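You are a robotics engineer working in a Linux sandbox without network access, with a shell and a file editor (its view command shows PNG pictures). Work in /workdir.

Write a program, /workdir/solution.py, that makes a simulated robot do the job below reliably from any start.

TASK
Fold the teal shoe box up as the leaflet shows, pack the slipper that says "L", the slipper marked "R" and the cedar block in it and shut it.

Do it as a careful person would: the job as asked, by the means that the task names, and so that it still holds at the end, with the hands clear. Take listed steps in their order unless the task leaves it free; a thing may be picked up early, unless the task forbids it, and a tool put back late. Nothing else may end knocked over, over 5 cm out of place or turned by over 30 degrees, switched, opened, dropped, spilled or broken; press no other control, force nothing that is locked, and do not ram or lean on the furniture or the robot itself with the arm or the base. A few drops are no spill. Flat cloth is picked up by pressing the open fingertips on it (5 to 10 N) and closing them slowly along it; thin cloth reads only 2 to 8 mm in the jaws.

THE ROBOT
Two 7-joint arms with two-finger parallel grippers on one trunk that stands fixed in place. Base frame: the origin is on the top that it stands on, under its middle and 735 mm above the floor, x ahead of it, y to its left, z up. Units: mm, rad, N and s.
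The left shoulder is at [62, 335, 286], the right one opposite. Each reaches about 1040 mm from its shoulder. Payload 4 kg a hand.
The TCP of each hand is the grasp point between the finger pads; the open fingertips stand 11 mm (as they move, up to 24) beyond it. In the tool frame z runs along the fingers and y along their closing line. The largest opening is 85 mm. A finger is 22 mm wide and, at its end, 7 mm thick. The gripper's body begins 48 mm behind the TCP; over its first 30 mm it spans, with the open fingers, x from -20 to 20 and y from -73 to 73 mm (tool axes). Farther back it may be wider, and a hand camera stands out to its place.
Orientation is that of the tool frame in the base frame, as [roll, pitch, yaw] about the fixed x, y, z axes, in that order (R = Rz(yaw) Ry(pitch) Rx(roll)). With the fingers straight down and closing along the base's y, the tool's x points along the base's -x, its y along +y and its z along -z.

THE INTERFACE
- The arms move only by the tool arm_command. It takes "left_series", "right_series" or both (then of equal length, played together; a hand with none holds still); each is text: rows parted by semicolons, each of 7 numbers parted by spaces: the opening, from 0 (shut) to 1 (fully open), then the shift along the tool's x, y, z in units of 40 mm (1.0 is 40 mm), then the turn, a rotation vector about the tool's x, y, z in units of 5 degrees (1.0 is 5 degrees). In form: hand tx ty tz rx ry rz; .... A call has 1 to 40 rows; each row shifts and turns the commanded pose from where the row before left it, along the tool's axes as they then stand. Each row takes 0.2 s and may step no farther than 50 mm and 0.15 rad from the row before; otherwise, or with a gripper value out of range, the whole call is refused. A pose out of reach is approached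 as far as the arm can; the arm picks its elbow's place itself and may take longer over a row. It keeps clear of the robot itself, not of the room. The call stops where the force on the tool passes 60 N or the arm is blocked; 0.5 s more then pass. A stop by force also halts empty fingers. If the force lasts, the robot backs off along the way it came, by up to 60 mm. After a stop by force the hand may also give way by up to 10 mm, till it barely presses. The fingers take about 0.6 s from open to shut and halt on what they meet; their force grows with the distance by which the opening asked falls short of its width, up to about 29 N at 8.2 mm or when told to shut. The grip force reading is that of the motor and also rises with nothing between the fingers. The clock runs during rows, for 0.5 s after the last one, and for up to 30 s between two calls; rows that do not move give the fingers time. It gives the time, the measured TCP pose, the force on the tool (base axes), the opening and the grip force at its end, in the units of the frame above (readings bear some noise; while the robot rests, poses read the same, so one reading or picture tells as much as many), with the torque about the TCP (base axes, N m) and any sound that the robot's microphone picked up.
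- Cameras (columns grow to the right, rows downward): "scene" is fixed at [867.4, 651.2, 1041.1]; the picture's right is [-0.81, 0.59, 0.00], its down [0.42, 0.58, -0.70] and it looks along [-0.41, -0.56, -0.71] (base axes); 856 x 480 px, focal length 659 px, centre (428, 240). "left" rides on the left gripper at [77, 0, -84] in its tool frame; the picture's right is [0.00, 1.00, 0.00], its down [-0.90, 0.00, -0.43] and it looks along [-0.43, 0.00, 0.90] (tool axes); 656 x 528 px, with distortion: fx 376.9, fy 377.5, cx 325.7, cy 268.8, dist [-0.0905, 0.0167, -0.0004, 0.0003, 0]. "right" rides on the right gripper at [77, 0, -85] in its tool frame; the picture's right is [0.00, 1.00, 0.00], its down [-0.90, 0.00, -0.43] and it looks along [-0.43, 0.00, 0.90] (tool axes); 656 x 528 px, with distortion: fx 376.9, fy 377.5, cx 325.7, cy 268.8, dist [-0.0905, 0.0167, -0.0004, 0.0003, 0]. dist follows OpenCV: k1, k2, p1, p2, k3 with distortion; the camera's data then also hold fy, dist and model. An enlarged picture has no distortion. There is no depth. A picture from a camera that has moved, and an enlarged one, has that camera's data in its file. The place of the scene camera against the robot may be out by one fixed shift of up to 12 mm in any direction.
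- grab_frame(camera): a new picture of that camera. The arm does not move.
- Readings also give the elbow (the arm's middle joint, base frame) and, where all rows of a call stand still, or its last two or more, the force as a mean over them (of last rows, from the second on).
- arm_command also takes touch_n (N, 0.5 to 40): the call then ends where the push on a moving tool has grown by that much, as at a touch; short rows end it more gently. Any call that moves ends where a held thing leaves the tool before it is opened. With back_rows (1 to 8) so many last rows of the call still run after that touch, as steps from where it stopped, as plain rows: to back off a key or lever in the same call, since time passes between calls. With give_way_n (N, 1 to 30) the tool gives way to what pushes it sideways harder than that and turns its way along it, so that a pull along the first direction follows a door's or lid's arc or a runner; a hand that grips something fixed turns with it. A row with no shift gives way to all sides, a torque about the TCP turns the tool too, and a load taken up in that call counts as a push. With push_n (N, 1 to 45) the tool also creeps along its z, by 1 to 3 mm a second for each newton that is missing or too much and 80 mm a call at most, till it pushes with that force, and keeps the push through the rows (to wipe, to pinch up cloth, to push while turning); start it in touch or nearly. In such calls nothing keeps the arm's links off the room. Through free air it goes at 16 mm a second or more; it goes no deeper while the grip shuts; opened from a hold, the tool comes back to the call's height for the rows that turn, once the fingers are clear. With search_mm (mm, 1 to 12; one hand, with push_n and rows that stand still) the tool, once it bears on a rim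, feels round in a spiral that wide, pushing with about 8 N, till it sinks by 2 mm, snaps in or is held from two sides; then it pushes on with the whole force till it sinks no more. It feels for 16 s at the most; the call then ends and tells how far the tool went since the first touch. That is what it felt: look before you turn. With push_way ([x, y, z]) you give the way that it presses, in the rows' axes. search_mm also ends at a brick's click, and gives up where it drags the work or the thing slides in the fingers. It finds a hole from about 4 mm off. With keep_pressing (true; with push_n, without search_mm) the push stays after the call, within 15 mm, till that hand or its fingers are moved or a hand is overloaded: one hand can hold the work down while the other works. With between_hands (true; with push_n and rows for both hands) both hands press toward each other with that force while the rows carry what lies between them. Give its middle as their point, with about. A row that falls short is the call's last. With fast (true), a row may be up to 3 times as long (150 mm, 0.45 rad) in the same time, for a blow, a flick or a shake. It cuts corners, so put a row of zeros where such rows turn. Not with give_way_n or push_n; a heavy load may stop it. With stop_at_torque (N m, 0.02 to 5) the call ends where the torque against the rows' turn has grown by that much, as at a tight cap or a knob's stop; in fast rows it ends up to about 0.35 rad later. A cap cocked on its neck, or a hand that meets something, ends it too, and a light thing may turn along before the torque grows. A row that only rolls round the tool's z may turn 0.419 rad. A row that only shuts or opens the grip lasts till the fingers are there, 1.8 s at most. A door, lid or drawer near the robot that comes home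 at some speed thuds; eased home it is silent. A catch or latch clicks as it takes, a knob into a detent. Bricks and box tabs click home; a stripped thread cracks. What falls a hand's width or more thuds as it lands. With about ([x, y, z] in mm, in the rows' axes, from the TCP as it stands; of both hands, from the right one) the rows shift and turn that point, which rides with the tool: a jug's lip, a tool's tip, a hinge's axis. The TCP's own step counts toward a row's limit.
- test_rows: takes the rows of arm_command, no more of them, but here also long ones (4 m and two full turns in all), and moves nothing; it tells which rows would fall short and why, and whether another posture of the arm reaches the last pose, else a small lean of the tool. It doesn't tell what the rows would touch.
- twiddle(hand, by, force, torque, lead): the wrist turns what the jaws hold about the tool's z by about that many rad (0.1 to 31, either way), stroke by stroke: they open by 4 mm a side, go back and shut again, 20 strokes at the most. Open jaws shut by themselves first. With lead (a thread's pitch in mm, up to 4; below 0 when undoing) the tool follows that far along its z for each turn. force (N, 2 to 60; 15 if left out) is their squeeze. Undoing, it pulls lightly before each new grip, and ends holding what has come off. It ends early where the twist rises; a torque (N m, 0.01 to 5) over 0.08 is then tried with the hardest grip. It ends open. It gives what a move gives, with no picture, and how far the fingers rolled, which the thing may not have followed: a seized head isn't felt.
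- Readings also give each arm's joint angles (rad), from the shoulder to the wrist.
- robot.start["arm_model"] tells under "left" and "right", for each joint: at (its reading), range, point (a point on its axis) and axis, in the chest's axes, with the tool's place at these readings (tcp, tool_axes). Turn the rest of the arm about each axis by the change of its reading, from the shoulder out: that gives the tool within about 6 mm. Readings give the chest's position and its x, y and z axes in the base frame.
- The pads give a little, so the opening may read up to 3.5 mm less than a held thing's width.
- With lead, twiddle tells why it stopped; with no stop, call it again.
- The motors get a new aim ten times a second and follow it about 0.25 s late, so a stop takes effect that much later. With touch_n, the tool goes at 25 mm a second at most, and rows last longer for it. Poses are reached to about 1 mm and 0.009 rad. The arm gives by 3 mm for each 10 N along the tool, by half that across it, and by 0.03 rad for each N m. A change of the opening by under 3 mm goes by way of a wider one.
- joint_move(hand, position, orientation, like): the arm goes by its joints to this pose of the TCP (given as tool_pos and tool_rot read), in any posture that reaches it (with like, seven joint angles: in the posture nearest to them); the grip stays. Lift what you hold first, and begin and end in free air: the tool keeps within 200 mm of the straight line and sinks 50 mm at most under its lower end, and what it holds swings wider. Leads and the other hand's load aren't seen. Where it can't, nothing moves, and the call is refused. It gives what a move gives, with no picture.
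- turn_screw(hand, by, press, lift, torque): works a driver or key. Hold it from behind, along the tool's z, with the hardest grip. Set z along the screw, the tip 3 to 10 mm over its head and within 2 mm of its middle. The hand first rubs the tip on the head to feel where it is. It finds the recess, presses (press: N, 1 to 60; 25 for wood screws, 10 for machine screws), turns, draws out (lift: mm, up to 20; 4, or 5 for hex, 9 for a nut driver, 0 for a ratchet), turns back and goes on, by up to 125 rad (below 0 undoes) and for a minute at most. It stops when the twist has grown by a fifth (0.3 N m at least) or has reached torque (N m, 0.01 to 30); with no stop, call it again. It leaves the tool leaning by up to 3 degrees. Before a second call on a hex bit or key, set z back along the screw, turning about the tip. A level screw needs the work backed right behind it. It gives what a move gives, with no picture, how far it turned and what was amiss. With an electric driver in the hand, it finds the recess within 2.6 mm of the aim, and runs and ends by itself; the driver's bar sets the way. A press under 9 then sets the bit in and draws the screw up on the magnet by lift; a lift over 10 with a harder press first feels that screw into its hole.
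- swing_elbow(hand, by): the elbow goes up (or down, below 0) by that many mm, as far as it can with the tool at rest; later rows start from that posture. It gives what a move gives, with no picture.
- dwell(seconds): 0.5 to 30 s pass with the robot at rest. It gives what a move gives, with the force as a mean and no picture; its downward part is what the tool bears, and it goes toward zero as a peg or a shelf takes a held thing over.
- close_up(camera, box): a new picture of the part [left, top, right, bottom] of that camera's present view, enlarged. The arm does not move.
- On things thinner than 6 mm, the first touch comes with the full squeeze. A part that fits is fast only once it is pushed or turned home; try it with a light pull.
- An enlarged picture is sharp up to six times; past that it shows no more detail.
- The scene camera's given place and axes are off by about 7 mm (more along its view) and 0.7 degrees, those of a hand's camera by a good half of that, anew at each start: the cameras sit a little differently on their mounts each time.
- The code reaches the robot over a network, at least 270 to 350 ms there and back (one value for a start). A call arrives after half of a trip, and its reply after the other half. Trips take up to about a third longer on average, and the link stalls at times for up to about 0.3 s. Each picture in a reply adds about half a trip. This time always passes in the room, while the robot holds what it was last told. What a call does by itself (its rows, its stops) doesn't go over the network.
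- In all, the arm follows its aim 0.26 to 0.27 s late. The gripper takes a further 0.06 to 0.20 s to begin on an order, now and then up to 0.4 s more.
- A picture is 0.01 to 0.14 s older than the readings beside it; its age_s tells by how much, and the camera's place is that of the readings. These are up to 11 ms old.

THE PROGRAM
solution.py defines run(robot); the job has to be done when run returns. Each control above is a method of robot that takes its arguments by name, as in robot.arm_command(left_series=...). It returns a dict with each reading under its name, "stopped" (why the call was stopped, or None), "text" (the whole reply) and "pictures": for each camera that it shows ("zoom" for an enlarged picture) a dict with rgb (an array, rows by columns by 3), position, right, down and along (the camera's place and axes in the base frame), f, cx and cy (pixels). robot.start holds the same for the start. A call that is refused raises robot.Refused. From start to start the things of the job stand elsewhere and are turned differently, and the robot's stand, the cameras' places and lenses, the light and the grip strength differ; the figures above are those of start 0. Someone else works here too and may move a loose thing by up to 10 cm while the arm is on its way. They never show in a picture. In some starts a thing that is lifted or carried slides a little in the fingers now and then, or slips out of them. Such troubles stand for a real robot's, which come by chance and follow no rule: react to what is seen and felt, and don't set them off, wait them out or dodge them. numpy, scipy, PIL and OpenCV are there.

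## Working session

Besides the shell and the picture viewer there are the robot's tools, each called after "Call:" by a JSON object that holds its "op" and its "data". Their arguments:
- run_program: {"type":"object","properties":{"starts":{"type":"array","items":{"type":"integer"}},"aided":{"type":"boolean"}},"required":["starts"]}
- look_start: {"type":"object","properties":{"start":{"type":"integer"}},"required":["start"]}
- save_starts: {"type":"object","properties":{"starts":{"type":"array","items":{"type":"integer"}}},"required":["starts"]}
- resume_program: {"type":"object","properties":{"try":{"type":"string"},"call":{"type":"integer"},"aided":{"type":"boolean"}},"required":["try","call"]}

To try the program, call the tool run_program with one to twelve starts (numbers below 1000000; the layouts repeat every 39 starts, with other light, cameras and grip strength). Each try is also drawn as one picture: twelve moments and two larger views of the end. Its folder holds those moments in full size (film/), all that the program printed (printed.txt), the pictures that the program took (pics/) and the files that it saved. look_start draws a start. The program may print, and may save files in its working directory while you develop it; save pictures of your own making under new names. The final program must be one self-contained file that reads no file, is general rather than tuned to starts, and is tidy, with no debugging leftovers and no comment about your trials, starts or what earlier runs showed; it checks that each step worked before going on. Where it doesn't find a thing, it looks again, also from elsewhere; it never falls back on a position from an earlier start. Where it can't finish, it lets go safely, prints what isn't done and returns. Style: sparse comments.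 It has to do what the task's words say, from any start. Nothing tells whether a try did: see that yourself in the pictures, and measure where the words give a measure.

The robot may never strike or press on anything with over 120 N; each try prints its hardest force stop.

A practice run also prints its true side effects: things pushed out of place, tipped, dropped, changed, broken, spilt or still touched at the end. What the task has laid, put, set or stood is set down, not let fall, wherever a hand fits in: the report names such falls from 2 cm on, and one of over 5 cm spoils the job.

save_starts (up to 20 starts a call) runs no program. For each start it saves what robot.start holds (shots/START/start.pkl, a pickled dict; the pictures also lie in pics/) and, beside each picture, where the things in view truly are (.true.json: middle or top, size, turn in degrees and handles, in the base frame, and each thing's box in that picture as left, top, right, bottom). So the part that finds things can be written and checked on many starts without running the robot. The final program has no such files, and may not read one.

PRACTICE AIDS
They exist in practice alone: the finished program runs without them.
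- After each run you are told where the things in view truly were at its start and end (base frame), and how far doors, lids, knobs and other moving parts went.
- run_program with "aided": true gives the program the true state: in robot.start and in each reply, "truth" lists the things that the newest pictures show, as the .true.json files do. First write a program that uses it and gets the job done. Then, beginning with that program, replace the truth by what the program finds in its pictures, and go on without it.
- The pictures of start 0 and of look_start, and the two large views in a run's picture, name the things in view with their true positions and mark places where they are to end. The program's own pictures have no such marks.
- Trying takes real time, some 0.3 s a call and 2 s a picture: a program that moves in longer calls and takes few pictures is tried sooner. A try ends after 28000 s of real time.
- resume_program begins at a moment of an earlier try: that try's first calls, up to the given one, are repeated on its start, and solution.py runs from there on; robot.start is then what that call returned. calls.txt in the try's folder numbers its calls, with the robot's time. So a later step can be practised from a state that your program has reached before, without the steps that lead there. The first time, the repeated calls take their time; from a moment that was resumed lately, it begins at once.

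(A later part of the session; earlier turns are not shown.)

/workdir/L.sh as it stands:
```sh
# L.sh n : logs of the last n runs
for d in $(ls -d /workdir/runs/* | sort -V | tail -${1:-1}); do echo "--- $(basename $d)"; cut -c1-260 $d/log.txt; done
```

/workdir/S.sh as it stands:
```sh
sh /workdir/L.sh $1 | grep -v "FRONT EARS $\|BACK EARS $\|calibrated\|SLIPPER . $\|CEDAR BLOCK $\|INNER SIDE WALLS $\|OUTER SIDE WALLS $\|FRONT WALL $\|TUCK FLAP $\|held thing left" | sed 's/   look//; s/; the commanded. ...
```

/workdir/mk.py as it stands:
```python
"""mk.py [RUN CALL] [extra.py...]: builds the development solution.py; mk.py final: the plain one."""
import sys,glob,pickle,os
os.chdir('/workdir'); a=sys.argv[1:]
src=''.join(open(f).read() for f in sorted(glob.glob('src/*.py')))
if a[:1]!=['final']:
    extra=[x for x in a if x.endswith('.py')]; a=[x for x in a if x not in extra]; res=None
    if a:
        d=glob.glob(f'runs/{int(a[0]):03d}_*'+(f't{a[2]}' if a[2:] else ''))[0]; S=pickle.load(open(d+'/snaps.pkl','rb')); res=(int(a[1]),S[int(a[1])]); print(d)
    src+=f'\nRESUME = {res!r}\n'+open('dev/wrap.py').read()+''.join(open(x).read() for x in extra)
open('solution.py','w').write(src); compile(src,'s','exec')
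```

```bash
cd /workdir; cat > P.sh <<'E'
sh /workdir/S.sh $1 | grep -v " s0.9[0-9] \| s1.00 \|heard: click, click$\|survey\|SHUTTING THE LID $\|SIDE WALLS $" | cut -c1-170
E
sh P.sh 4
```

```text
--- 055_start52
#14 things L(272,175,108.0) e(1,1,2) R(360,205,108.3) e(1,-0,-1) k(272,318,-157.4) e(-1,-1,-180)
#42 edge 433
#42 SHIFT to (345,-225,-0.0)
#142 SHIFT to (375,-150,0.0)
#228 s0.89 (374,-152,0.8) err(-3.5,-1.3,-0.2) in 4124 0
#274 SHIFT to (335,-90,5.0)
#326 s0.78 (336,-92,4.6) err(1.5,-1.3,-0.4) back=86/88 lid=93/93 flap=88/86 w+=90/88 w-=90/89
#326 PRINT The box is folded, packed and shut. 
#326 end 751s cpu 20
--- 055_start54
#14 things L(302,270,-41.2) e(1,1,2) R(242,199,-40.1) e(-0,0,-2) k(374,145,-125.9) e(-2,-0,-0)
#43 edge 433
#43 SHIFT to (345,-240,-10.0)
#144 SHIFT to (375,-195,-20.0)
#246 s0.89 (376,-195,-18.9) err(-3.3,0.4,0.1) in 8904 0
#278 SHIFT to (335,-135,5.0)
#330 s0.82 (333,-134,6.3) err(-0.1,0.6,0.3) lid=93/94 flap=88/85 w+=90/89 w-=90/89
#330 PRINT The box is folded, packed and shut. 
#330 end 766s cpu 22
--- 055_start56
#16 things L(126,544,64.6) e(1,1,2) R(211,506,66.3) e(1,0,-2) k(222,649,-19.5) e(1,1,-0)
#70 edge 348
#70 SHIFT to (295,105,-5.0)
#172 SHIFT to (345,90,-10.0)
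#242 s0.88 (344,91,-8.7) err(-4.0,-0.8,0.3) back=87/86 fe+=90/90 o+=90/90 t+=90/95 i+=90/86 fe-=90/90 o-=90/90 t-=90/95 i-=90/86
#245 SHIFT to (295,-30,15.0)
#273 SHIFT to (295,0,-15.0)
#335 SHIFT to (285,-30,15.0)
#387 PRINT The box is folded, packed and shut. 
#387 end 906s cpu 32
--- 055_start57
#14 things L(347,290,-108.6) e(1,-0,2) R(257,319,-108.8) e(1,0,-1) k(257,176,-14.2) e(3,1,-180)
#44 edge 433
#44 SHIFT to (345,-195,-5.0)
#146 SHIFT to (355,-120,5.0)
#325 PRINT The box is folded, packed and shut. 
#325 end 771s cpu 20
```

```bash
cd /workdir && cp -r src old/src4 && python3 mk.py && wc -l src/* solution.py
```

```text
   163 src/a_core.py
   192 src/b_arm.py
    98 src/c_blank.py
   172 src/d_see.py
   151 src/e_plan.py
   278 src/f_bench.py
   693 src/g_steps.py
    79 src/h_main.py
  1957 solution.py
  3783 total
```

```bash
cd /workdir && cat src/a_core.py src/b_arm.py src/c_blank.py
```

```text
"""Folds the shoe box, packs the two slippers and the cedar block, and shuts the lid."""
import itertools
import re
from collections import namedtuple
from contextlib import suppress
from functools import cached_property

import cv2
import numpy as np
from scipy.ndimage import map_coordinates
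from scipy.optimize import least_squares
from scipy.spatial.distance import cdist
from scipy.spatial.transform import Rotation

EX, EY, EZ = np.eye(3)
HANDS = ('left', 'right')
SIDES = (1, -1)
STROKE = 85.0

Pose = namedtuple('Pose', 'p R gap')


class Failed(Exception):
    pass


# ---------------------------------------------------------------- geometry

def vec(*values):
    return np.array(values, float)


def unit(v):
    return np.asarray(v, float) / np.linalg.norm(v)


def cos(deg):
    return np.cos(np.radians(deg))


def sin(deg):
    return np.sin(np.radians(deg))


def bearing(v):
    return float(np.degrees(np.arctan2(v[1], v[0])))


def wrap(deg):
    return (deg + 180) % 360 - 180


def turn(axis, deg):
    x, y, z = axis
    cross = np.array([[0, -z, y], [z, 0, -x], [-y, x, 0]])
    return np.eye(3) + sin(deg) * cross + (1 - cos(deg)) * (cross @ cross)


def rotvec(R):
    return Rotation.from_matrix(R).as_rotvec()


def other(hand):
    return HANDS[hand == 'left']


def hand_at(side):
    return HANDS[side < 0]


def tip_length(gap):
    return np.interp(gap, np.linspace(0, STROKE, 5), [24.5, 24.3, 22.3, 18, 11])


def attitude(camera, lean=0, toward=0):
    """Fingers down with the camera at that bearing, then the wrist leant toward another bearing."""
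    return turn(turn(EZ, toward) @ EY, lean) @ turn(EZ, camera) @ np.diag([1.0, -1, -1])


def tip_at(point, R, gap=0, offset=(0, 0, 0)):
    """The pose that puts the fingertips' middle, or a point offset from it, on this point."""
    return Pose(point - R @ (offset + EZ * tip_length(gap)), R, gap)


def tip_of(pose):
    return pose.p + pose.R[:, 2] * tip_length(pose.gap)


def moved(pose, by=(0, 0, 0), gap=None):
    return Pose(pose.p + by, pose.R, pose.gap if gap is None else gap)


def raised(pose, height):
    return moved(pose, EZ * (height - tip_of(pose)[2]))


def above(pose, height):
    return raised(pose, max(height, tip_of(pose)[2]))


def drawn_back(pose, by, gap=None):
    return moved(pose, -by * pose.R[:, 2], gap)


def swung(pose, pivot, deg):
    R = turn(EY, deg)
    return Pose(pivot + R @ (pose.p - pivot), R @ pose.R, pose.gap)


def steps_between(a, b, step, swing):
    angle = np.arccos(np.clip(((a.R * b.R).sum() - 1) / 2, -1, 1))
    far = max(np.linalg.norm(b.p - a.p) / step, angle / swing)
    return max(1, int(np.ceil(far - 1e-6)))


def blend(a, b, n):
    spin = rotvec(a.R.T @ b.R)
    return [Pose(a.p + (b.p - a.p) * t, a.R @ Rotation.from_rotvec(spin * t).as_matrix(), b.gap)
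            for t in np.arange(1, n + 1) / n]


def densify(path, step, swing):
    return path[:1] + [pose for a, b in zip(path, path[1:]) for pose in blend(a, b, steps_between(a, b, step, swing))]


def sketch(path):
    """The path in a few evenly spread poses."""
    kept = path[:1]
    for pose in densify(path, 30, 0.12):
        if steps_between(kept[-1], pose, 45, 0.2) > 1:
            kept.append(pose)
    return kept + path[-1:]


class Place:
    """Where a thing stands on the table; maps its own frame to the base frame."""

    def __init__(self, x, y, angle, z=0):
        self.c, self.angle, self.R = vec(x, y, z), float(angle), turn(EZ, angle)

    def __call__(self, what):
        if isinstance(what, Pose):
            return Pose(self(what.p), self.R @ what.R, what.gap)
        if isinstance(what, list):
            return [self(item) for item in what]
        return what @ self.R.T + self.c

    def local(self, what):
        if isinstance(what, Pose):
            return Pose(self.local(what.p), self.R.T @ what.R, what.gap)
        return (what - self.c) @ self.R

    def apart(self, place):
        return np.linalg.norm(place.c - self.c) + 2 * abs(wrap(place.angle - self.angle))

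    def toward(self, place, share):
        x, y, _ = self.c + share * (place.c - self.c)
        return Place(x, y, self.angle + share * wrap(place.angle - self.angle))


WORLD = Place(0, 0, 0)


# ---------------------------------------------------------------- arms

# Balls (x, y, z, radius) in the tool frame that cover the hand, its camera and the wrist.
HAND_BALLS = np.array([
    [0, 0, -112, 46], [70, 0, -100, 30], [0, 38, -66, 25], [0, -38, -66, 25],
    [0, 0, -170, 45], [0, 0, -240, 45], [0, 0, -309, 55],
    [0, 20, -40, 20], [0, -20, -40, 20], [0, 0, -12, 15], [0, 0, 12, 13]], float)
LINK_RADII = vec(55, 62, 72, 58, 48, 48, 48)
RADII = np.r_[LINK_RADII, HAND_BALLS[:, 3]]
BULKY = len(RADII) - 4
WRIST = 309.5
ROWS = 40
POST = np.array([[0, 0, z, 55 if z < 120 else 25] for z in range(30, 900, 30)], float)
COLUMNS = np.array([[60, 330 * s, z, 50] for s in SIDES for z in range(20, 300, 45)], float)
FIXTURES = np.vstack([POST, COLUMNS])
FEET, FOOT_RADIUS = FIXTURES[FIXTURES[:, 2] < 40, :2], 50


class Arm:
    """Kinematics of one arm, worked out for many postures at once."""

    def __init__(self, start, hand):
        model, chest = start['arm_model'][hand], np.array(start['chest position'])
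        self.at, self.range = np.array(model['at']), np.array(model['range'])
        self.points = np.array(model['point']) + chest
        self.axes = np.array([unit(a) for a in model['axis']])
        self.cross = np.array([np.cross(np.eye(3), a) for a in self.axes])
        self.tcp = np.array(model['tcp']) + chest
        self.tool = Rotation.from_matrix(np.array(model['tool_axes']).T).as_matrix()
        self.shoulder = vec(*self.points[0, :2], self.points[1, 2])

    def forward(self, q):
        d = (q - self.at)[:, :, None, None]
        joints = np.eye(3) + np.sin(d) * self.cross + (1 - np.cos(d)) * (self.cross @ self.cross)
        R, shift = np.eye(3), np.zeros(3)
        points, axes = np.empty((2, len(q), 7, 3))
        for i in range(7):
            points[:, i], axes[:, i] = R @ self.points[i] + shift, R @ self.axes[i]
            R = R @ joints[:, i]
            shift = points[:, i] - R @ self.points[i]
        return R @ self.tcp + shift, R @ self.tool, points, axes

    def inverse(self, q, p, R, rounds):
        for _ in range(rounds):
            tcp, tool, points, axes = self.forward(q)
            twist = 0.5 * np.cross(tool, R, axis=1).sum(2)
            error = np.hstack([(p - tcp) / 300, twist])
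            J = np.concatenate([np.cross(axes, tcp[:, None] - points) / 300, axes], 2)
            step = (J @ np.linalg.solve(J.transpose(0, 2, 1) @ J + 1e-4 * np.eye(6), error[..., None]))[..., 0]
            q = q + step / np.maximum(1, np.abs(step).max(1, keepdims=True) / 0.4)
        return q, np.abs(error).max(1)

    def balls(self, q):
        tcp, tool, points, _ = self.forward(q)
        shoulder, elbow, wrist = points[:, [1]], points[:, [3]], points[:, [5]]
        upper = shoulder + (elbow - shoulder) * vec(0.55, 0.78, 1)[:, None]
        lower = elbow + (wrist - elbow) * vec(0.2, 0.4, 0.6, 0.8)[:, None]
        centres = np.concatenate([upper, lower, tcp[:, None] + HAND_BALLS[:, :3] @ tool.transpose(0, 2, 1)], 1)
        return np.dstack([centres, np.tile(RADII, (len(q), 1))])

    def in_reach(self, path):
        far = [np.linalg.norm(pose.p - WRIST * pose.R[:, 2] - self.shoulder) for pose in path]
        return min(far) > 250 and max(far) < 730

    def follow(self, q, paths):
        """For each start posture and path: its slack to the joint limits (rad), its balls and its last posture."""
        slack, balls = np.full(len(q), 9.0), []
        for i in range(max(map(len, paths))):
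            poses = [path[min(i, len(path) - 1)] for path in paths]
            q, error = self.inverse(q, np.array([a.p for a in poses]), np.array([a.R for a in poses]), 4)
            balls.append(self.balls(q))
            room = np.minimum(q - self.range[:, 0], self.range[:, 1] - q)
            room[:, 3] = np.minimum(2 * room[:, 3], 0.6 * (q[:, 3] - 0.2))
            elbow = (balls[-1][:, 2, 2] - 250) / 400
            slack = np.minimum.reduce([slack, room.min(1), elbow, np.where(error > 0.01, -1, 9)])
        return slack, np.stack(balls, 1), q

    def postures(self, paths):
        """The best elbow-up posture to begin each path in, with its slack and its balls."""
        seeds = []
        for path, swivel in itertools.product(paths, (0, -0.6, 0.6)):
            reach = path[0].p - WRIST * path[0].R[:, 2] - self.shoulder
            seeds.append([np.radians(bearing(reach)) * self.axes[0, 2] + 0.8 * swivel, 0.5, swivel, 1.7, 0, 0.9, 0])
        q, tries = np.array(seeds), [path for path in paths for _ in range(3)]
        p, R = np.array([path[0].p for path in tries]), np.array([path[0].R for path in tries])
        off = self.forward(q)[1].transpose(0, 2, 1) @ R
        q[:, 6] = np.arctan2(off[:, 1, 0] - off[:, 0, 1], off[:, 0, 0] + off[:, 1, 1]) * (self.axes[6] @ self.tool[:, 2])
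        q = (self.inverse(q, p, R, 12)[0] + np.pi) % (2 * np.pi) - np.pi
        slack, balls, _ = self.follow(q, tries)
        merit = np.minimum(slack, 0.4) + balls[:, 0, 2, 2] / 2000
        best = merit.reshape(-1, 3).argmax(1) + 3 * np.arange(len(paths))
        return q[best], slack[best], balls[best]


def clearance(balls, others):
    """Least gap between two sets of balls."""
    a, b = balls.reshape(-1, 4), others.reshape(-1, 4)
    return (cdist(a[:, :3], b[:, :3]) - a[:, 3:] - b[:, 3]).min()


class Rig:
    """Moves the arms through absolute poses and keeps the latest readings."""

    def __init__(self, robot):
        self.robot = robot
        self.arm = {hand: Arm(robot.start, hand) for hand in HANDS}
        self.pose, self.force, self.joints, self.clicks = {}, {}, {}, 0
        self.read(robot.start)
        self.aim = {hand: moved(pose, gap=min(pose.gap, STROKE)) for hand, pose in self.pose.items()}
        self.unsure = set()

    def read(self, reply):
        for hand in HANDS:
            R = Rotation.from_euler('xyz', reply[hand + '_tool_rot']).as_matrix()
            self.pose[hand] = Pose(vec(*reply[hand + '_tool_pos']), R, reply[hand + '_width'])
            self.force[hand] = vec(*reply[hand + '_contact_force'])
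            self.joints[hand] = vec(*reply[hand + '_joint angles'])
        self.clicks += sum(sounds.count('click') for sounds in re.findall('heard:.*', reply.get('text', '')))
        return reply

    def balls(self, hand):
        return self.arm[hand].balls(self.joints[hand][None])[0]

    def tip(self, hand):
        return tip_of(self.pose[hand])

    def play(self, paths, step=40, swing=0.13, carrying=False, **options):
        """Runs each hand through its poses, in step with the other; returns why it stopped short, or None."""
        rows = {hand: [self.aim[hand]] for hand in paths}
        for i in range(max(map(len, paths.values()))):
            goal = {hand: path[min(i, len(path) - 1)] for hand, path in paths.items()}
            n = max(steps_between(rows[hand][-1], goal[hand], step, swing) for hand in paths)
            for hand in paths:
                rows[hand] += blend(rows[hand][-1], goal[hand], n)
        count = max(map(len, rows.values())) - 1
        series = {hand + '_series': '; '.join(map(self.row, poses, poses[1:ROWS + 1])) for hand, poses in rows.items()}
        reply = self.read(self.robot.arm_command(**series, **options))
        stopped = '; '.join(re.findall('.*out of reach.*', reply['text'])) or reply['stopped']
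        at_row = re.search(r'row (\d+)', stopped or '')
        done = min(int(at_row.group(1)) if at_row else ROWS, count)
        for hand in paths:
            self.aim[hand] = self.aim_after(hand, rows[hand][done], stopped, options)
        if stopped and (carrying or 'left the tool' not in stopped):
            return stopped
        if done == count and not stopped:
            return None
        return self.play({hand: poses[done + (not stopped):] for hand, poses in rows.items()}, step, swing, carrying, **options)

    @staticmethod
    def row(a, b):
        values = [np.clip(b.gap / STROKE, 0, 1), *(a.R.T @ (b.p - a.p) / 40), *(np.degrees(rotvec(a.R.T @ b.R)) / 5)]
        return ' '.join(f'{v:.5f}' for v in values)

    def aim_after(self, hand, asked, stopped, options):
        """The pose that the next rows count from; in free air it is drawn toward the measured one."""
        pose = self.pose[hand]
        if stopped or 'push_n' in options:
            self.unsure.add(hand)
        if stopped:
            return moved(pose, gap=asked.gap)
        if 'push_n' in options:
            way = asked.R @ options['push_way']
            give = 0.15 * (1 + options['push_way'][2] ** 2) * max(0, -self.force[hand] @ way)
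            return moved(asked, way * ((pose.p - asked.p) @ way + give))
        free = np.linalg.norm(self.force[hand]) < 2.5 and np.linalg.norm(pose.p - asked.p) < 15
        return moved(asked, 0.35 * free * (pose.p - asked.p))

    def move(self, hand, *path, **options):
        return self.play({hand: list(path)}, **options)

    def grip(self, gap, *hands):
        """Sets the openings and returns the narrowest that came of it."""
        self.play({hand: [moved(self.aim[hand], gap=gap)] * 2 for hand in hands})
        return min(self.pose[hand].gap for hand in hands)

    def push(self, hand, way, newtons, path=None, keep=False):
        way = [float(v) for v in self.aim[hand].R.T @ way]
        return self.move(hand, *(path or [self.aim[hand]] * 5), push_n=newtons, push_way=way, keep_pressing=keep)

    def jump(self, hand, pose, posture):
        """Goes to the pose by the joints; returns whether it got there."""
        try:
            reply = self.robot.joint_move(hand=hand, position=pose.p.tolist(), like=posture.tolist(),
                                          orientation=Rotation.from_matrix(pose.R).as_euler('xyz').tolist())
        except self.robot.Refused:
            return False
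        stopped = self.read(reply)['stopped']
        self.unsure.discard(hand)
        self.aim[hand] = self.aim_after(hand, moved(pose, gap=self.aim[hand].gap), stopped, {})
        return not stopped


# ---------------------------------------------------------------- the blank

# The box's frame: x toward the front wall, z up. Each panel has its parent, a point on its crease,
# the way it lies from that crease when flat, and its outline. Folding the box up turns each by +90 degrees.
HALF_DEPTH, HALF_WIDTH, HEIGHT, CARD = 74.0, 108.0, 73.0, 3.0
EAR_CREASE, WING_CREASE, LID_DEPTH, FLAP_DEPTH = 105.0, 97.5, 145.0, 70.0
Panel = namedtuple('Panel', 'parent pivot axis outline')


def mirrored(half):
    return half + [(x, -y) for x, y in half[::-1]]


def at_height(outline, z):
    return np.array([(x, y, z) for x, y in outline], float)


def cut_blank():
    panels = {
        'base': (None, (0, 0), (1, 0), mirrored([(74, 108), (-74, 108)])),
        'front': ('base', (74, 0), (1, 0), mirrored([(136, 2), (139, 8), (147, 11), (147, 106), (74, 106)])),
        'back': ('base', (-74, 0), (-1, 0), mirrored([(-74, 106), (-147, 106)])),
        'lid': ('back', (-147, 0), (-1, 0), mirrored([(-147, 99), (-292, 99)])),
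        'flap': ('lid', (-292, 0), (-1, 0), mirrored([(-292, 93), (-342, 93), (-356, 87), (-362, 73)]))}
    ear = [(144, 105), (141, 150), (127, 175), (81, 175), (77, 171), (77, 105)]
    for s in SIDES:
        for name, parent, crease, outline in (
                ('front ear', 'front', 105, ear),
                ('back ear', 'back', 105, [(-x, y) for x, y in ear[::-1]]),
                ('outer', 'base', 108, [(75, 108), (75, 181), (-75, 181), (-75, 108)]),
                ('top', ('outer', s), 181, [(71, 181), (71, 188), (-71, 188), (-71, 181)]),
                ('inner', ('top', s), 188, [(70.5, 188), (68, 260), (53, 260), (52, 263), (26, 263), (25, 260), (-25, 260),
                                            (-26, 263), (-52, 263), (-53, 260), (-68, 260), (-70.5, 188)]),
                ('wing', 'lid', 97.5, [(-149, 97.5), (-155, 118), (-165, 130), (-178, 141), (-212, 161), (-263, 161),
                                       (-285, 100), (-285, 97.5)])):
            panels[name, s] = (parent, (0, s * crease), (0, s), [(x, s * y) for x, y in outline][::s])
    return {name: Panel(parent, vec(*pivot, CARD / 2), np.cross(vec(*way, 0), EZ), at_height(outline, CARD / 2))
            for name, (parent, pivot, way, outline) in panels.items()}


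PANELS = cut_blank()


def fold(angles):
    """Each panel's rotation and shift in the box's frame at these crease angles."""
    frames = {'base': (np.eye(3), np.zeros(3))}
    for name, panel in PANELS.items():
        if panel.parent:
            R, shift = frames[panel.parent]
            own = R @ turn(panel.axis, angles.get(name, 0))
            frames[name] = own, shift + (R - own) @ panel.pivot
    return frames


def outlines(angles):
    return [PANELS[name].outline @ R.T + shift for name, (R, shift) in fold(angles).items()]


def edge_weights(faces, spacing):
    """The matrix that turns the faces' corners into points along their edges, and the face of each point."""
    rows, owners, first = [], [], 0
    corners = np.eye(sum(map(len, faces)))
    for k, face in enumerate(faces):
        for i, j in enumerate(np.roll(range(len(face)), -1)):
            n = int(np.linalg.norm(face[j] - face[i]) / spacing) + 1
            t = (np.arange(n)[:, None] + 0.5) / n
            rows.append((1 - t) * corners[first + i] + t * corners[first + j])
            owners += [k] * n
        first += len(face)
    return np.vstack(rows), np.array(owners)


def scatter(faces):
    """Points on the edges of the faces and within them."""
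    weights, owners = edge_weights(faces, 35)
    edge = weights @ np.vstack(faces)
    middles = np.array([face.mean(0) for face in faces])
    return np.vstack([*faces, edge, (edge + middles[owners])[::3] / 2, middles])


def slipper_faces():
    sole = mirrored([(76, 5), (74, 14), (69, 22), (58, 28), (40, 30), (15, 28), (2, 23), (-10, 19), (-55, 20),
                     (-66, 17), (-73, 10), (-76, 3)])
    arch = [(32, 0.2), (31, 0.55), (20, 0.88), (0, 1), (-20, 0.88), (-31, 0.55), (-32, 0.2)]
    strap = [np.array([(20, y, 33 * z), (51, y, 25 * z), (51, v, 25 * w), (20, v, 33 * w)])
             for (y, z), (v, w) in zip(arch, arch[1:])]
    return [at_height(sole, 5)] + strap


def block_faces():
    low, high = (at_height(mirrored([(30, 15), (-30, 15)]), z) for z in (1, 16))
    return [high] + [np.array([low[i - 1], low[i], high[i], high[i - 1]]) for i in range(4)]


Shape = namedtuple('Shape', 'colour faces')
BLANK, SLIPPER, BLOCK = Shape('teal', outlines({})), Shape('black', slipper_faces()), Shape('cedar', block_faces())
```

```bash
cd /workdir && cat src/d_see.py src/e_plan.py
```

```text
# ---------------------------------------------------------------- seeing

SPHERE = np.array([unit(v) for v in itertools.product((-1, 0, 1), repeat=3) if any(v)])
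BRIDGED = {'teal': 7, 'black': 13, 'cedar': 4}
MOUNT_ERROR = vec(5, 5, 5, 0.5, 0.5, 0.5)


def paint(shape, polygons):
    mask = np.zeros(shape, np.uint8)
    for polygon in polygons:
        cv2.fillPoly(mask, [np.int32(np.clip(polygon, -5000, 5000) * 8)], 1, shift=3)
    return mask


def disc(pixels):
    size = 2 * int(pixels / 2) + 1
    return cv2.getStructuringElement(cv2.MORPH_ELLIPSE, (size, size))


class View:
    """One picture: its camera, its colour masks, and the pixels that the robot leaves open."""

    def __init__(self, picture, error, blockers, target):
        self.error = error
        self.origin = vec(*picture['position'])
        self.axes = np.array([picture[axis] for axis in ('right', 'down', 'along')]).T
        self.focal = vec(picture['f'], picture.get('fy', picture['f']))
        self.centre = vec(picture['cx'], picture['cy']) - 0.5
        self.grain = np.linalg.norm(target - self.origin) / self.focal[0]
        rgb = np.float32(picture['rgb'])
        if picture.get('dist') is not None:
            lens = np.vstack([np.c_[np.diag(self.focal), self.centre], EZ])
            rgb = cv2.undistort(rgb, lens, vec(*picture['dist']))
        rgb = cv2.GaussianBlur(rgb, (0, 0), 0.8) + 8
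        few = rgb[::4, ::4].reshape(-1, 3)
        plain = few[few[:, 1] / few[:, 0] <= max(1.2, (few[:, 1] / few[:, 0]).min())]
        rgb /= np.median(plain[plain[:, 1] >= np.percentile(plain[:, 1], 60)], axis=0)
        self.light = rgb.max(2)
        green, blue = np.log(rgb[..., 1] / rgb[..., 0]), np.log(rgb[..., 2] / rgb[..., 0])
        masks = {'teal': (green > 0.22) & (blue < green + 0.35),
                 'black': (self.light < 0.42) & (np.abs(green) < 0.22),
                 'cedar': (green < -0.22) & (blue > 2.3 * green)}
        self.masks = {colour: self.bridge(np.uint8(mask), colour) for colour, mask in masks.items()}
        hulls = [cv2.convexHull(np.float32(self.pixels(cloud)))[:, 0] for cloud in blockers
                 if ((cloud - self.origin) @ self.axes[:, 2]).max() > 10]
        self.open = 1 - paint(self.light.shape, hulls)
        self.fields = {}

    def bridge(self, mask, colour):
        return cv2.morphologyEx(mask, cv2.MORPH_CLOSE, disc(BRIDGED[colour] / self.grain))

    def pixels(self, points):
        local = ((points - self.origin) @ self.axes - self.error[:3])
        local = local + np.cross(local, np.radians(self.error[3:]))
        return local[..., :2] / np.maximum(local[..., 2:], 5) * self.focal + self.centre

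    def sample(self, image, points, outside=0.0):
        return map_coordinates(image, np.moveaxis(self.pixels(points), -1, 0)[::-1], float, order=1, cval=outside)

    def draw(self, faces):
        corners = self.pixels(np.vstack(faces))
        return paint(self.light.shape, np.split(corners, np.cumsum([len(face) for face in faces[:-1]])))

    def evidence(self, colour):
        return (2 * np.float32(self.masks[colour]) - 1) * self.open

    def support(self, colour, faces):
        """The area (mm²) of the faces that shows their colour, less the area that shows another."""
        seen = self.draw(faces) & self.open
        return (2 * cv2.countNonZero(seen & self.masks[colour]) - cv2.countNonZero(seen)) * self.grain ** 2

    def rim(self, colour, faces, weights, owners):
        """Of the points along the edges, those on the visible silhouette, each with its step to the visible side."""
        points = weights @ np.vstack(faces)
        normals = np.array([unit(np.cross(face, np.roll(face, -1, 0)).sum(0)) for face in faces])[owners]
        rays = self.origin - points
        facing = (normals * rays).sum(1) / np.linalg.norm(rays, axis=1)
        inner = cv2.erode(self.bridge(self.draw(faces), colour), disc(5))
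        keep = (self.sample(self.open & (1 - inner), points) > 0.99) & (np.abs(facing) > 0.12)
        return weights[keep], (normals * np.sign(facing)[:, None] * CARD / 2)[keep]

    def offsets(self, colour, points):
        """How far (mm) each point lies outside the patches of that colour."""
        if colour not in self.fields:
            mask = self.masks[colour]
            field = cv2.distanceTransform(1 - mask, cv2.DIST_L2, 5) - cv2.distanceTransform(mask, cv2.DIST_L2, 5)
            self.fields[colour] = cv2.GaussianBlur(np.clip(field - 0.5 * np.sign(field), -999, 999), (0, 0), 1)
        at = self.pixels(points).T[::-1]
        return map_coordinates(self.fields[colour], at, float, order=1, mode='nearest') * self.grain


def support(views, colour, faces):
    return sum(view.support(colour, faces) for view in views)


def fit(views, colour, model, guess, spread, reaches=(8, 4, 2)):
    """Adjusts the model's values till its silhouette lies on the colour's edges; also gives the share that does."""
    weights, owners = edge_weights(model(guess), 7)
    change = np.zeros(len(guess))

    def offsets(change):
        corners = np.vstack(model(guess + spread * change))
        return np.concatenate([view.offsets(colour, picks @ corners + steps) for view, (picks, steps) in zip(views, rims)])

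    def misfit(change, reach):
        off = offsets(change)
        return np.r_[0.3 * off / np.hypot(1, off / reach), change]

    for reach in reaches:
        faces = model(guess + spread * change)
        rims = [view.rim(colour, faces, weights, owners) for view in views]
        change = least_squares(misfit, change, args=(reach,), max_nfev=12, ftol=1e-3).x
    off = offsets(change)
    return guess + spread * change, (np.abs(off) < 3).sum() / max(len(off), 15)


def spot(views, shape, count, grid, middle=(300, 0), size=(450, 900)):
    """Rough places of flat things of that shape, found in the views as laid onto the table."""
    xs, ys = (np.arange(m - s, m + s, grid) for m, s in zip(middle, size))
    table = np.stack(np.broadcast_arrays(xs[None], ys[:, None], np.vstack(shape.faces)[:, 2].mean()), -1)
    votes = sum(view.sample(view.evidence(shape.colour), table) for view in views)
    ground = np.float32(votes / np.maximum(1, sum(view.sample(view.open, table) for view in views)))
    half = int((np.linalg.norm(np.vstack(shape.faces), axis=1).max() + 20) / grid)
    ground = np.pad(ground, half)
    angles, scores = np.arange(-180, 180, 6), []
    for angle in angles:
        inside = paint((2 * half + 1,) * 2, [face[:, :2] / grid + half for face in Place(0, 0, angle)(shape.faces)])
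        around = cv2.dilate(inside, disc(32 / grid)) - inside
        template = np.float32(inside / inside.sum() - around / around.sum()) / 2
        scores.append(cv2.matchTemplate(ground, template, cv2.TM_CCORR))
    best, which, found = np.max(scores, 0), np.argmax(scores, 0), []
    for _ in range(count):
        row, column = np.unravel_index(best.argmax(), best.shape)
        found.append((best[row, column], Place(xs[column], ys[row], angles[which[row, column]])))
        cv2.circle(best, (int(column), int(row)), int(55 / grid), -1, -1)
    return found


class Eyes:
    """Takes views, with each camera's mount error as far as it is known."""

    def __init__(self, rig):
        self.rig = rig
        self.errors = {camera: np.zeros(6) for camera in HANDS + ('scene',)}

    def blockers(self, camera):
        balls, clouds = [FIXTURES], []
        for hand, pose in self.rig.pose.items():
            arm = self.rig.balls(hand)
            balls += [arm[:len(LINK_RADII)] if hand == camera else arm, [(arm[0] + [*self.rig.arm[hand].shoulder, 60]) / 2]]
            gap, tip = pose.gap / 2, tip_length(pose.gap)
            sections = (14, (gap - 3, gap + 15), tip + 2), (23, (gap - 3, gap + 34), tip - 42), (24, (0, 80), -55)
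            finger = np.array([(x * s, y, z) for s in SIDES for x, ys, z in sections for y in ys])
            clouds += [pose.p + (finger * vec(1, s, 1)) @ pose.R.T for s in SIDES]
        return clouds + [ball[:3] + (ball[3] + 14) * SPHERE for ball in np.vstack(balls)]

    def view(self, camera, target):
        picture = self.rig.robot.grab_frame(camera=camera)['pictures'][camera]
        return View(picture, self.errors[camera], self.blockers(camera), target)

    def calibrate(self, views, place):
        """Finds the hand cameras' mount errors together with the place of the flat blank."""
        def model(values):
            for hand, error in zip(HANDS, values[3:].reshape(2, 6)):
                self.errors[hand][:] = error
            return Place(*values[:3])(BLANK.faces)

        guess = np.r_[place.c[:2], place.angle, np.zeros(12)]
        values, share = fit(views, 'teal', model, guess, np.r_[30, 30, 10, MOUNT_ERROR, MOUNT_ERROR], (30, 15, 6, 3, 2))
        return Place(*values[:3]), share


# ---------------------------------------------------------------- planning

Choice = namedtuple('Choice', 'hand key strokes posture merit balls')
Way = namedtuple('Way', 'poses by_rows room balls')
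GOOD, FAIR = 0.2, 0.12


class Role(dict):
    """What one hand has to do: lists of strokes, any of which would serve, the preferred ones first."""

    def __init__(self, ways=(), hands=HANDS):
        super().__init__(ways)
        self.hands = hands

    @cached_property
    def sketches(self):
        return {key: sketch(sum(strokes, [])) for key, strokes in self.items()}


class Planner:
    """Shares out roles between the hands and brings the hands to where their roles begin."""

    def __init__(self, rig):
        self.rig = rig
        self.span = (0, 0)
        self.widen(COLUMNS, 105)
        for hand in HANDS:
            self.widen(rig.balls(hand), 60)

    def widen(self, points, margin):
        """The arms keep within the width of the room that is known to be free."""
        self.span = min(self.span[0], points[:, 1].min() - margin), max(self.span[1], points[:, 1].max() + margin)

    def room(self, balls, obstacles):
        return min(clearance(balls, obstacles), (balls[..., 1] - balls[..., 3]).min() - self.span[0],
                   self.span[1] - (balls[..., 1] + balls[..., 3]).max())

    def options(self, hand, role, place, obstacles):
        arm = self.rig.arm[hand]
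        paths = {key: place(poses) for key, poses in role.sketches.items()}
        ranked = [(rank, key) for rank, key in enumerate(role) if hand in role.hands and arm.in_reach(paths[key])]
        if not ranked:
            return []
        found = []
        for (rank, key), posture, slack, balls in zip(ranked, *arm.postures([paths[key] for _, key in ranked])):
            merit = min(slack, self.room(balls[:, :BULKY], obstacles) / 80, 1.5 * GOOD)
            merit -= 0.05 * rank / len(role) + 0.004 * np.abs(posture - self.rig.joints[hand]).max()
            found.append(Choice(hand, key, role[key], posture, merit, balls))
        return sorted(found, key=lambda choice: -choice.merit)

    def cast(self, variants, place, obstacles=FIXTURES, hands=HANDS):
        """The best merit among the variants (of one role or two), with a choice for each role."""
        best = (-9, None)
        for roles, hand in itertools.product(variants, hands):
            firsts = self.options(hand, roles[0], place, obstacles)
            if not firsts or firsts[0].merit < best[0]:
                continue
            if len(roles) == 1:
                best = (firsts[0].merit, firsts[:1])
                continue
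            for a, b in itertools.product(firsts, self.options(other(hand), roles[1], place, obstacles)):
                bonus = 0.05 * (a.merit + b.merit - 0.5)
                if min(a.merit, b.merit) + bonus > best[0]:
                    merit = min(a.merit, b.merit, (clearance(a.balls, b.balls) - 6) / 80) + bonus
                    best = max(best, (merit, [a, b]), key=lambda found: found[0])
        return best

    def route(self, hand, a, b, posture, bulge):
        """A way between two poses on which the wrist winds as it must to end in that posture."""
        q = self.rig.joints[hand]
        n = int(max(np.abs(posture - q).max() / 0.4, np.linalg.norm(b.p - a.p) / 130, np.linalg.norm(bulge) / 40)) + 1
        t = np.arange(1, n)[:, None] / n
        tools = self.rig.arm[hand].forward(q + (posture - q) * t)[1]
        return [a] + [Pose(p, R, b.gap) for p, R in zip(a.p + (b.p - a.p) * t + bulge * sin(180 * t), tools)] + [b]

    def way(self, choice, place, obstacles, partner):
        """The lowest clear way to the choice's first pose, by rows if these leave the arm fit for its strokes."""
        hand, path = choice.hand, place(sketch(sum(choice.strokes, [])))
        arm, here, start = self.rig.arm[hand], self.rig.aim[hand], self.rig.joints[hand]
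        around = np.vstack([obstacles, self.rig.balls(other(hand))])
        enough = min(20, self.room(self.rig.balls(hand), around), self.room(choice.balls[0], obstacles)) - 3
        ways, outward = [], EY * np.sign(arm.shoulder[1])
        for height, bulge in ((0, 0 * EX), (240, 0 * EX), (330, 0 * EX), (240, 110 * EX), (240, 90 * outward), (330, 180 * EX)):
            up, over = above(here, height), above(path[0], height)
            poses = self.route(hand, up, over, choice.posture, bulge) + path[:1]
            (slack,), (balls,), q = arm.follow(start[None], [densify([here] + poses, 45, 0.3)])
            (later,), (working,), _ = arm.follow(q, [path])
            merit = min(later, self.room(working[:, :BULKY], np.vstack([FIXTURES, partner])) / 80)
            if slack > 0 and merit > min(FAIR, choice.merit - 0.05):
                ways.append(Way(poses, True, self.room(balls, around) - enough, balls))
                if ways[-1].room >= 0:
                    return ways[-1]
        for first, last in itertools.product((330, 240, 170), repeat=2):
            up, over = above(here, first), above(path[0], last)
            slack, _, ends = arm.follow(np.array([start, choice.posture]), [blend(here, up, 3), blend(path[0], over, 3)])
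            balls = arm.balls(np.vstack([np.linspace(*ends, 14), choice.posture]))
            room = min(0, self.room(balls, around) - enough) - 8 - 40 * (slack < 0).sum()
            ways.append(Way([up, over, path[0]], False, room, balls))
        return max(ways, key=lambda way: way.room)

    def travel(self, choice, way):
        rig, hand = self.rig, choice.hand
        up, over, there = way.poses[0], way.poses[-2], way.poses[-1]
        if way.by_rows:
            rig.move(hand, *way.poses, step=48, swing=0.148)
        else:
            rig.move(hand, up, step=48)
            if rig.jump(hand, over, choice.posture) or rig.jump(hand, there, choice.posture):
                rig.move(hand, there, step=48)

    def arrive(self, choice, pose):
        rig, hand = self.rig, choice.hand
        near = steps_between(rig.pose[hand], pose, 6, 0.05) == 1
        if (not near or hand in rig.unsure) and not rig.jump(hand, pose, rig.joints[hand] if near else choice.posture) and not near:
            raise Failed(f'the {hand} hand cannot get to its place')
        if abs(rig.pose[hand].gap - pose.gap) > 3:
            rig.grip(pose.gap, hand)

    def park(self, hand, obstacles, needed):
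        """Takes the hand out of the room that the other arm needs."""
        y, gap = self.rig.arm[hand].shoulder[1], self.rig.aim[hand].gap
        role = Role({(x, dy, camera): [[tip_at(vec(x, y + np.sign(y) * dy, 340), attitude(camera), gap)]]
                     for x, dy in ((400, 150), (400, 0), (330, 0), (300, 250), (200, 300), (580, 0)) for camera in (0, 90, -90)})
        avoid = np.vstack([obstacles, needed.reshape(-1, 4) + (0, 0, 0, 30)])
        self.enter(self.cast([[role]], WORLD, avoid, [hand])[1], WORLD, obstacles, busy=True)

    def enter(self, choices, place, obstacles, busy=False):
        """Brings the hands to their first poses; a hand that is not busy makes way if need be."""
        def way(choice):
            partner = [c.balls.reshape(-1, 4) for c in choices if c is not choice] or [FIXTURES]
            return self.way(choice, place, obstacles, self.rig.balls(other(choice.hand)) if busy else partner[0])

        if not choices:
            raise Failed('it is out of reach')
        idle = other(choices[0].hand)
        if len(choices) == 1 and not busy and clearance(choices[0].balls, self.rig.balls(idle)) < 50:
            self.park(idle, obstacles, choices[0].balls)
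        ways = {choice.hand: way(choice) for choice in choices}
        if (len(ways) == 2 and all(w.by_rows and w.room >= 0 for w in ways.values())
                and clearance(*(w.balls for w in ways.values())) > 15):
            self.rig.play({hand: densify([self.rig.aim[hand]] + w.poses, 47, 0.145)[1:] for hand, w in ways.items()}, 48, 0.148)
        else:
            first, *rest = sorted(choices, key=lambda choice: -ways[choice.hand].room)
            if not busy and clearance(ways[first.hand].balls[1:], self.rig.balls(other(first.hand))) < 15:
                self.park(other(first.hand), obstacles, ways[first.hand].balls)
            for choice in [first] + rest:
                self.travel(choice, way(choice))
        for choice in choices:
            self.arrive(choice, place(choice.strokes[0][0]))
```

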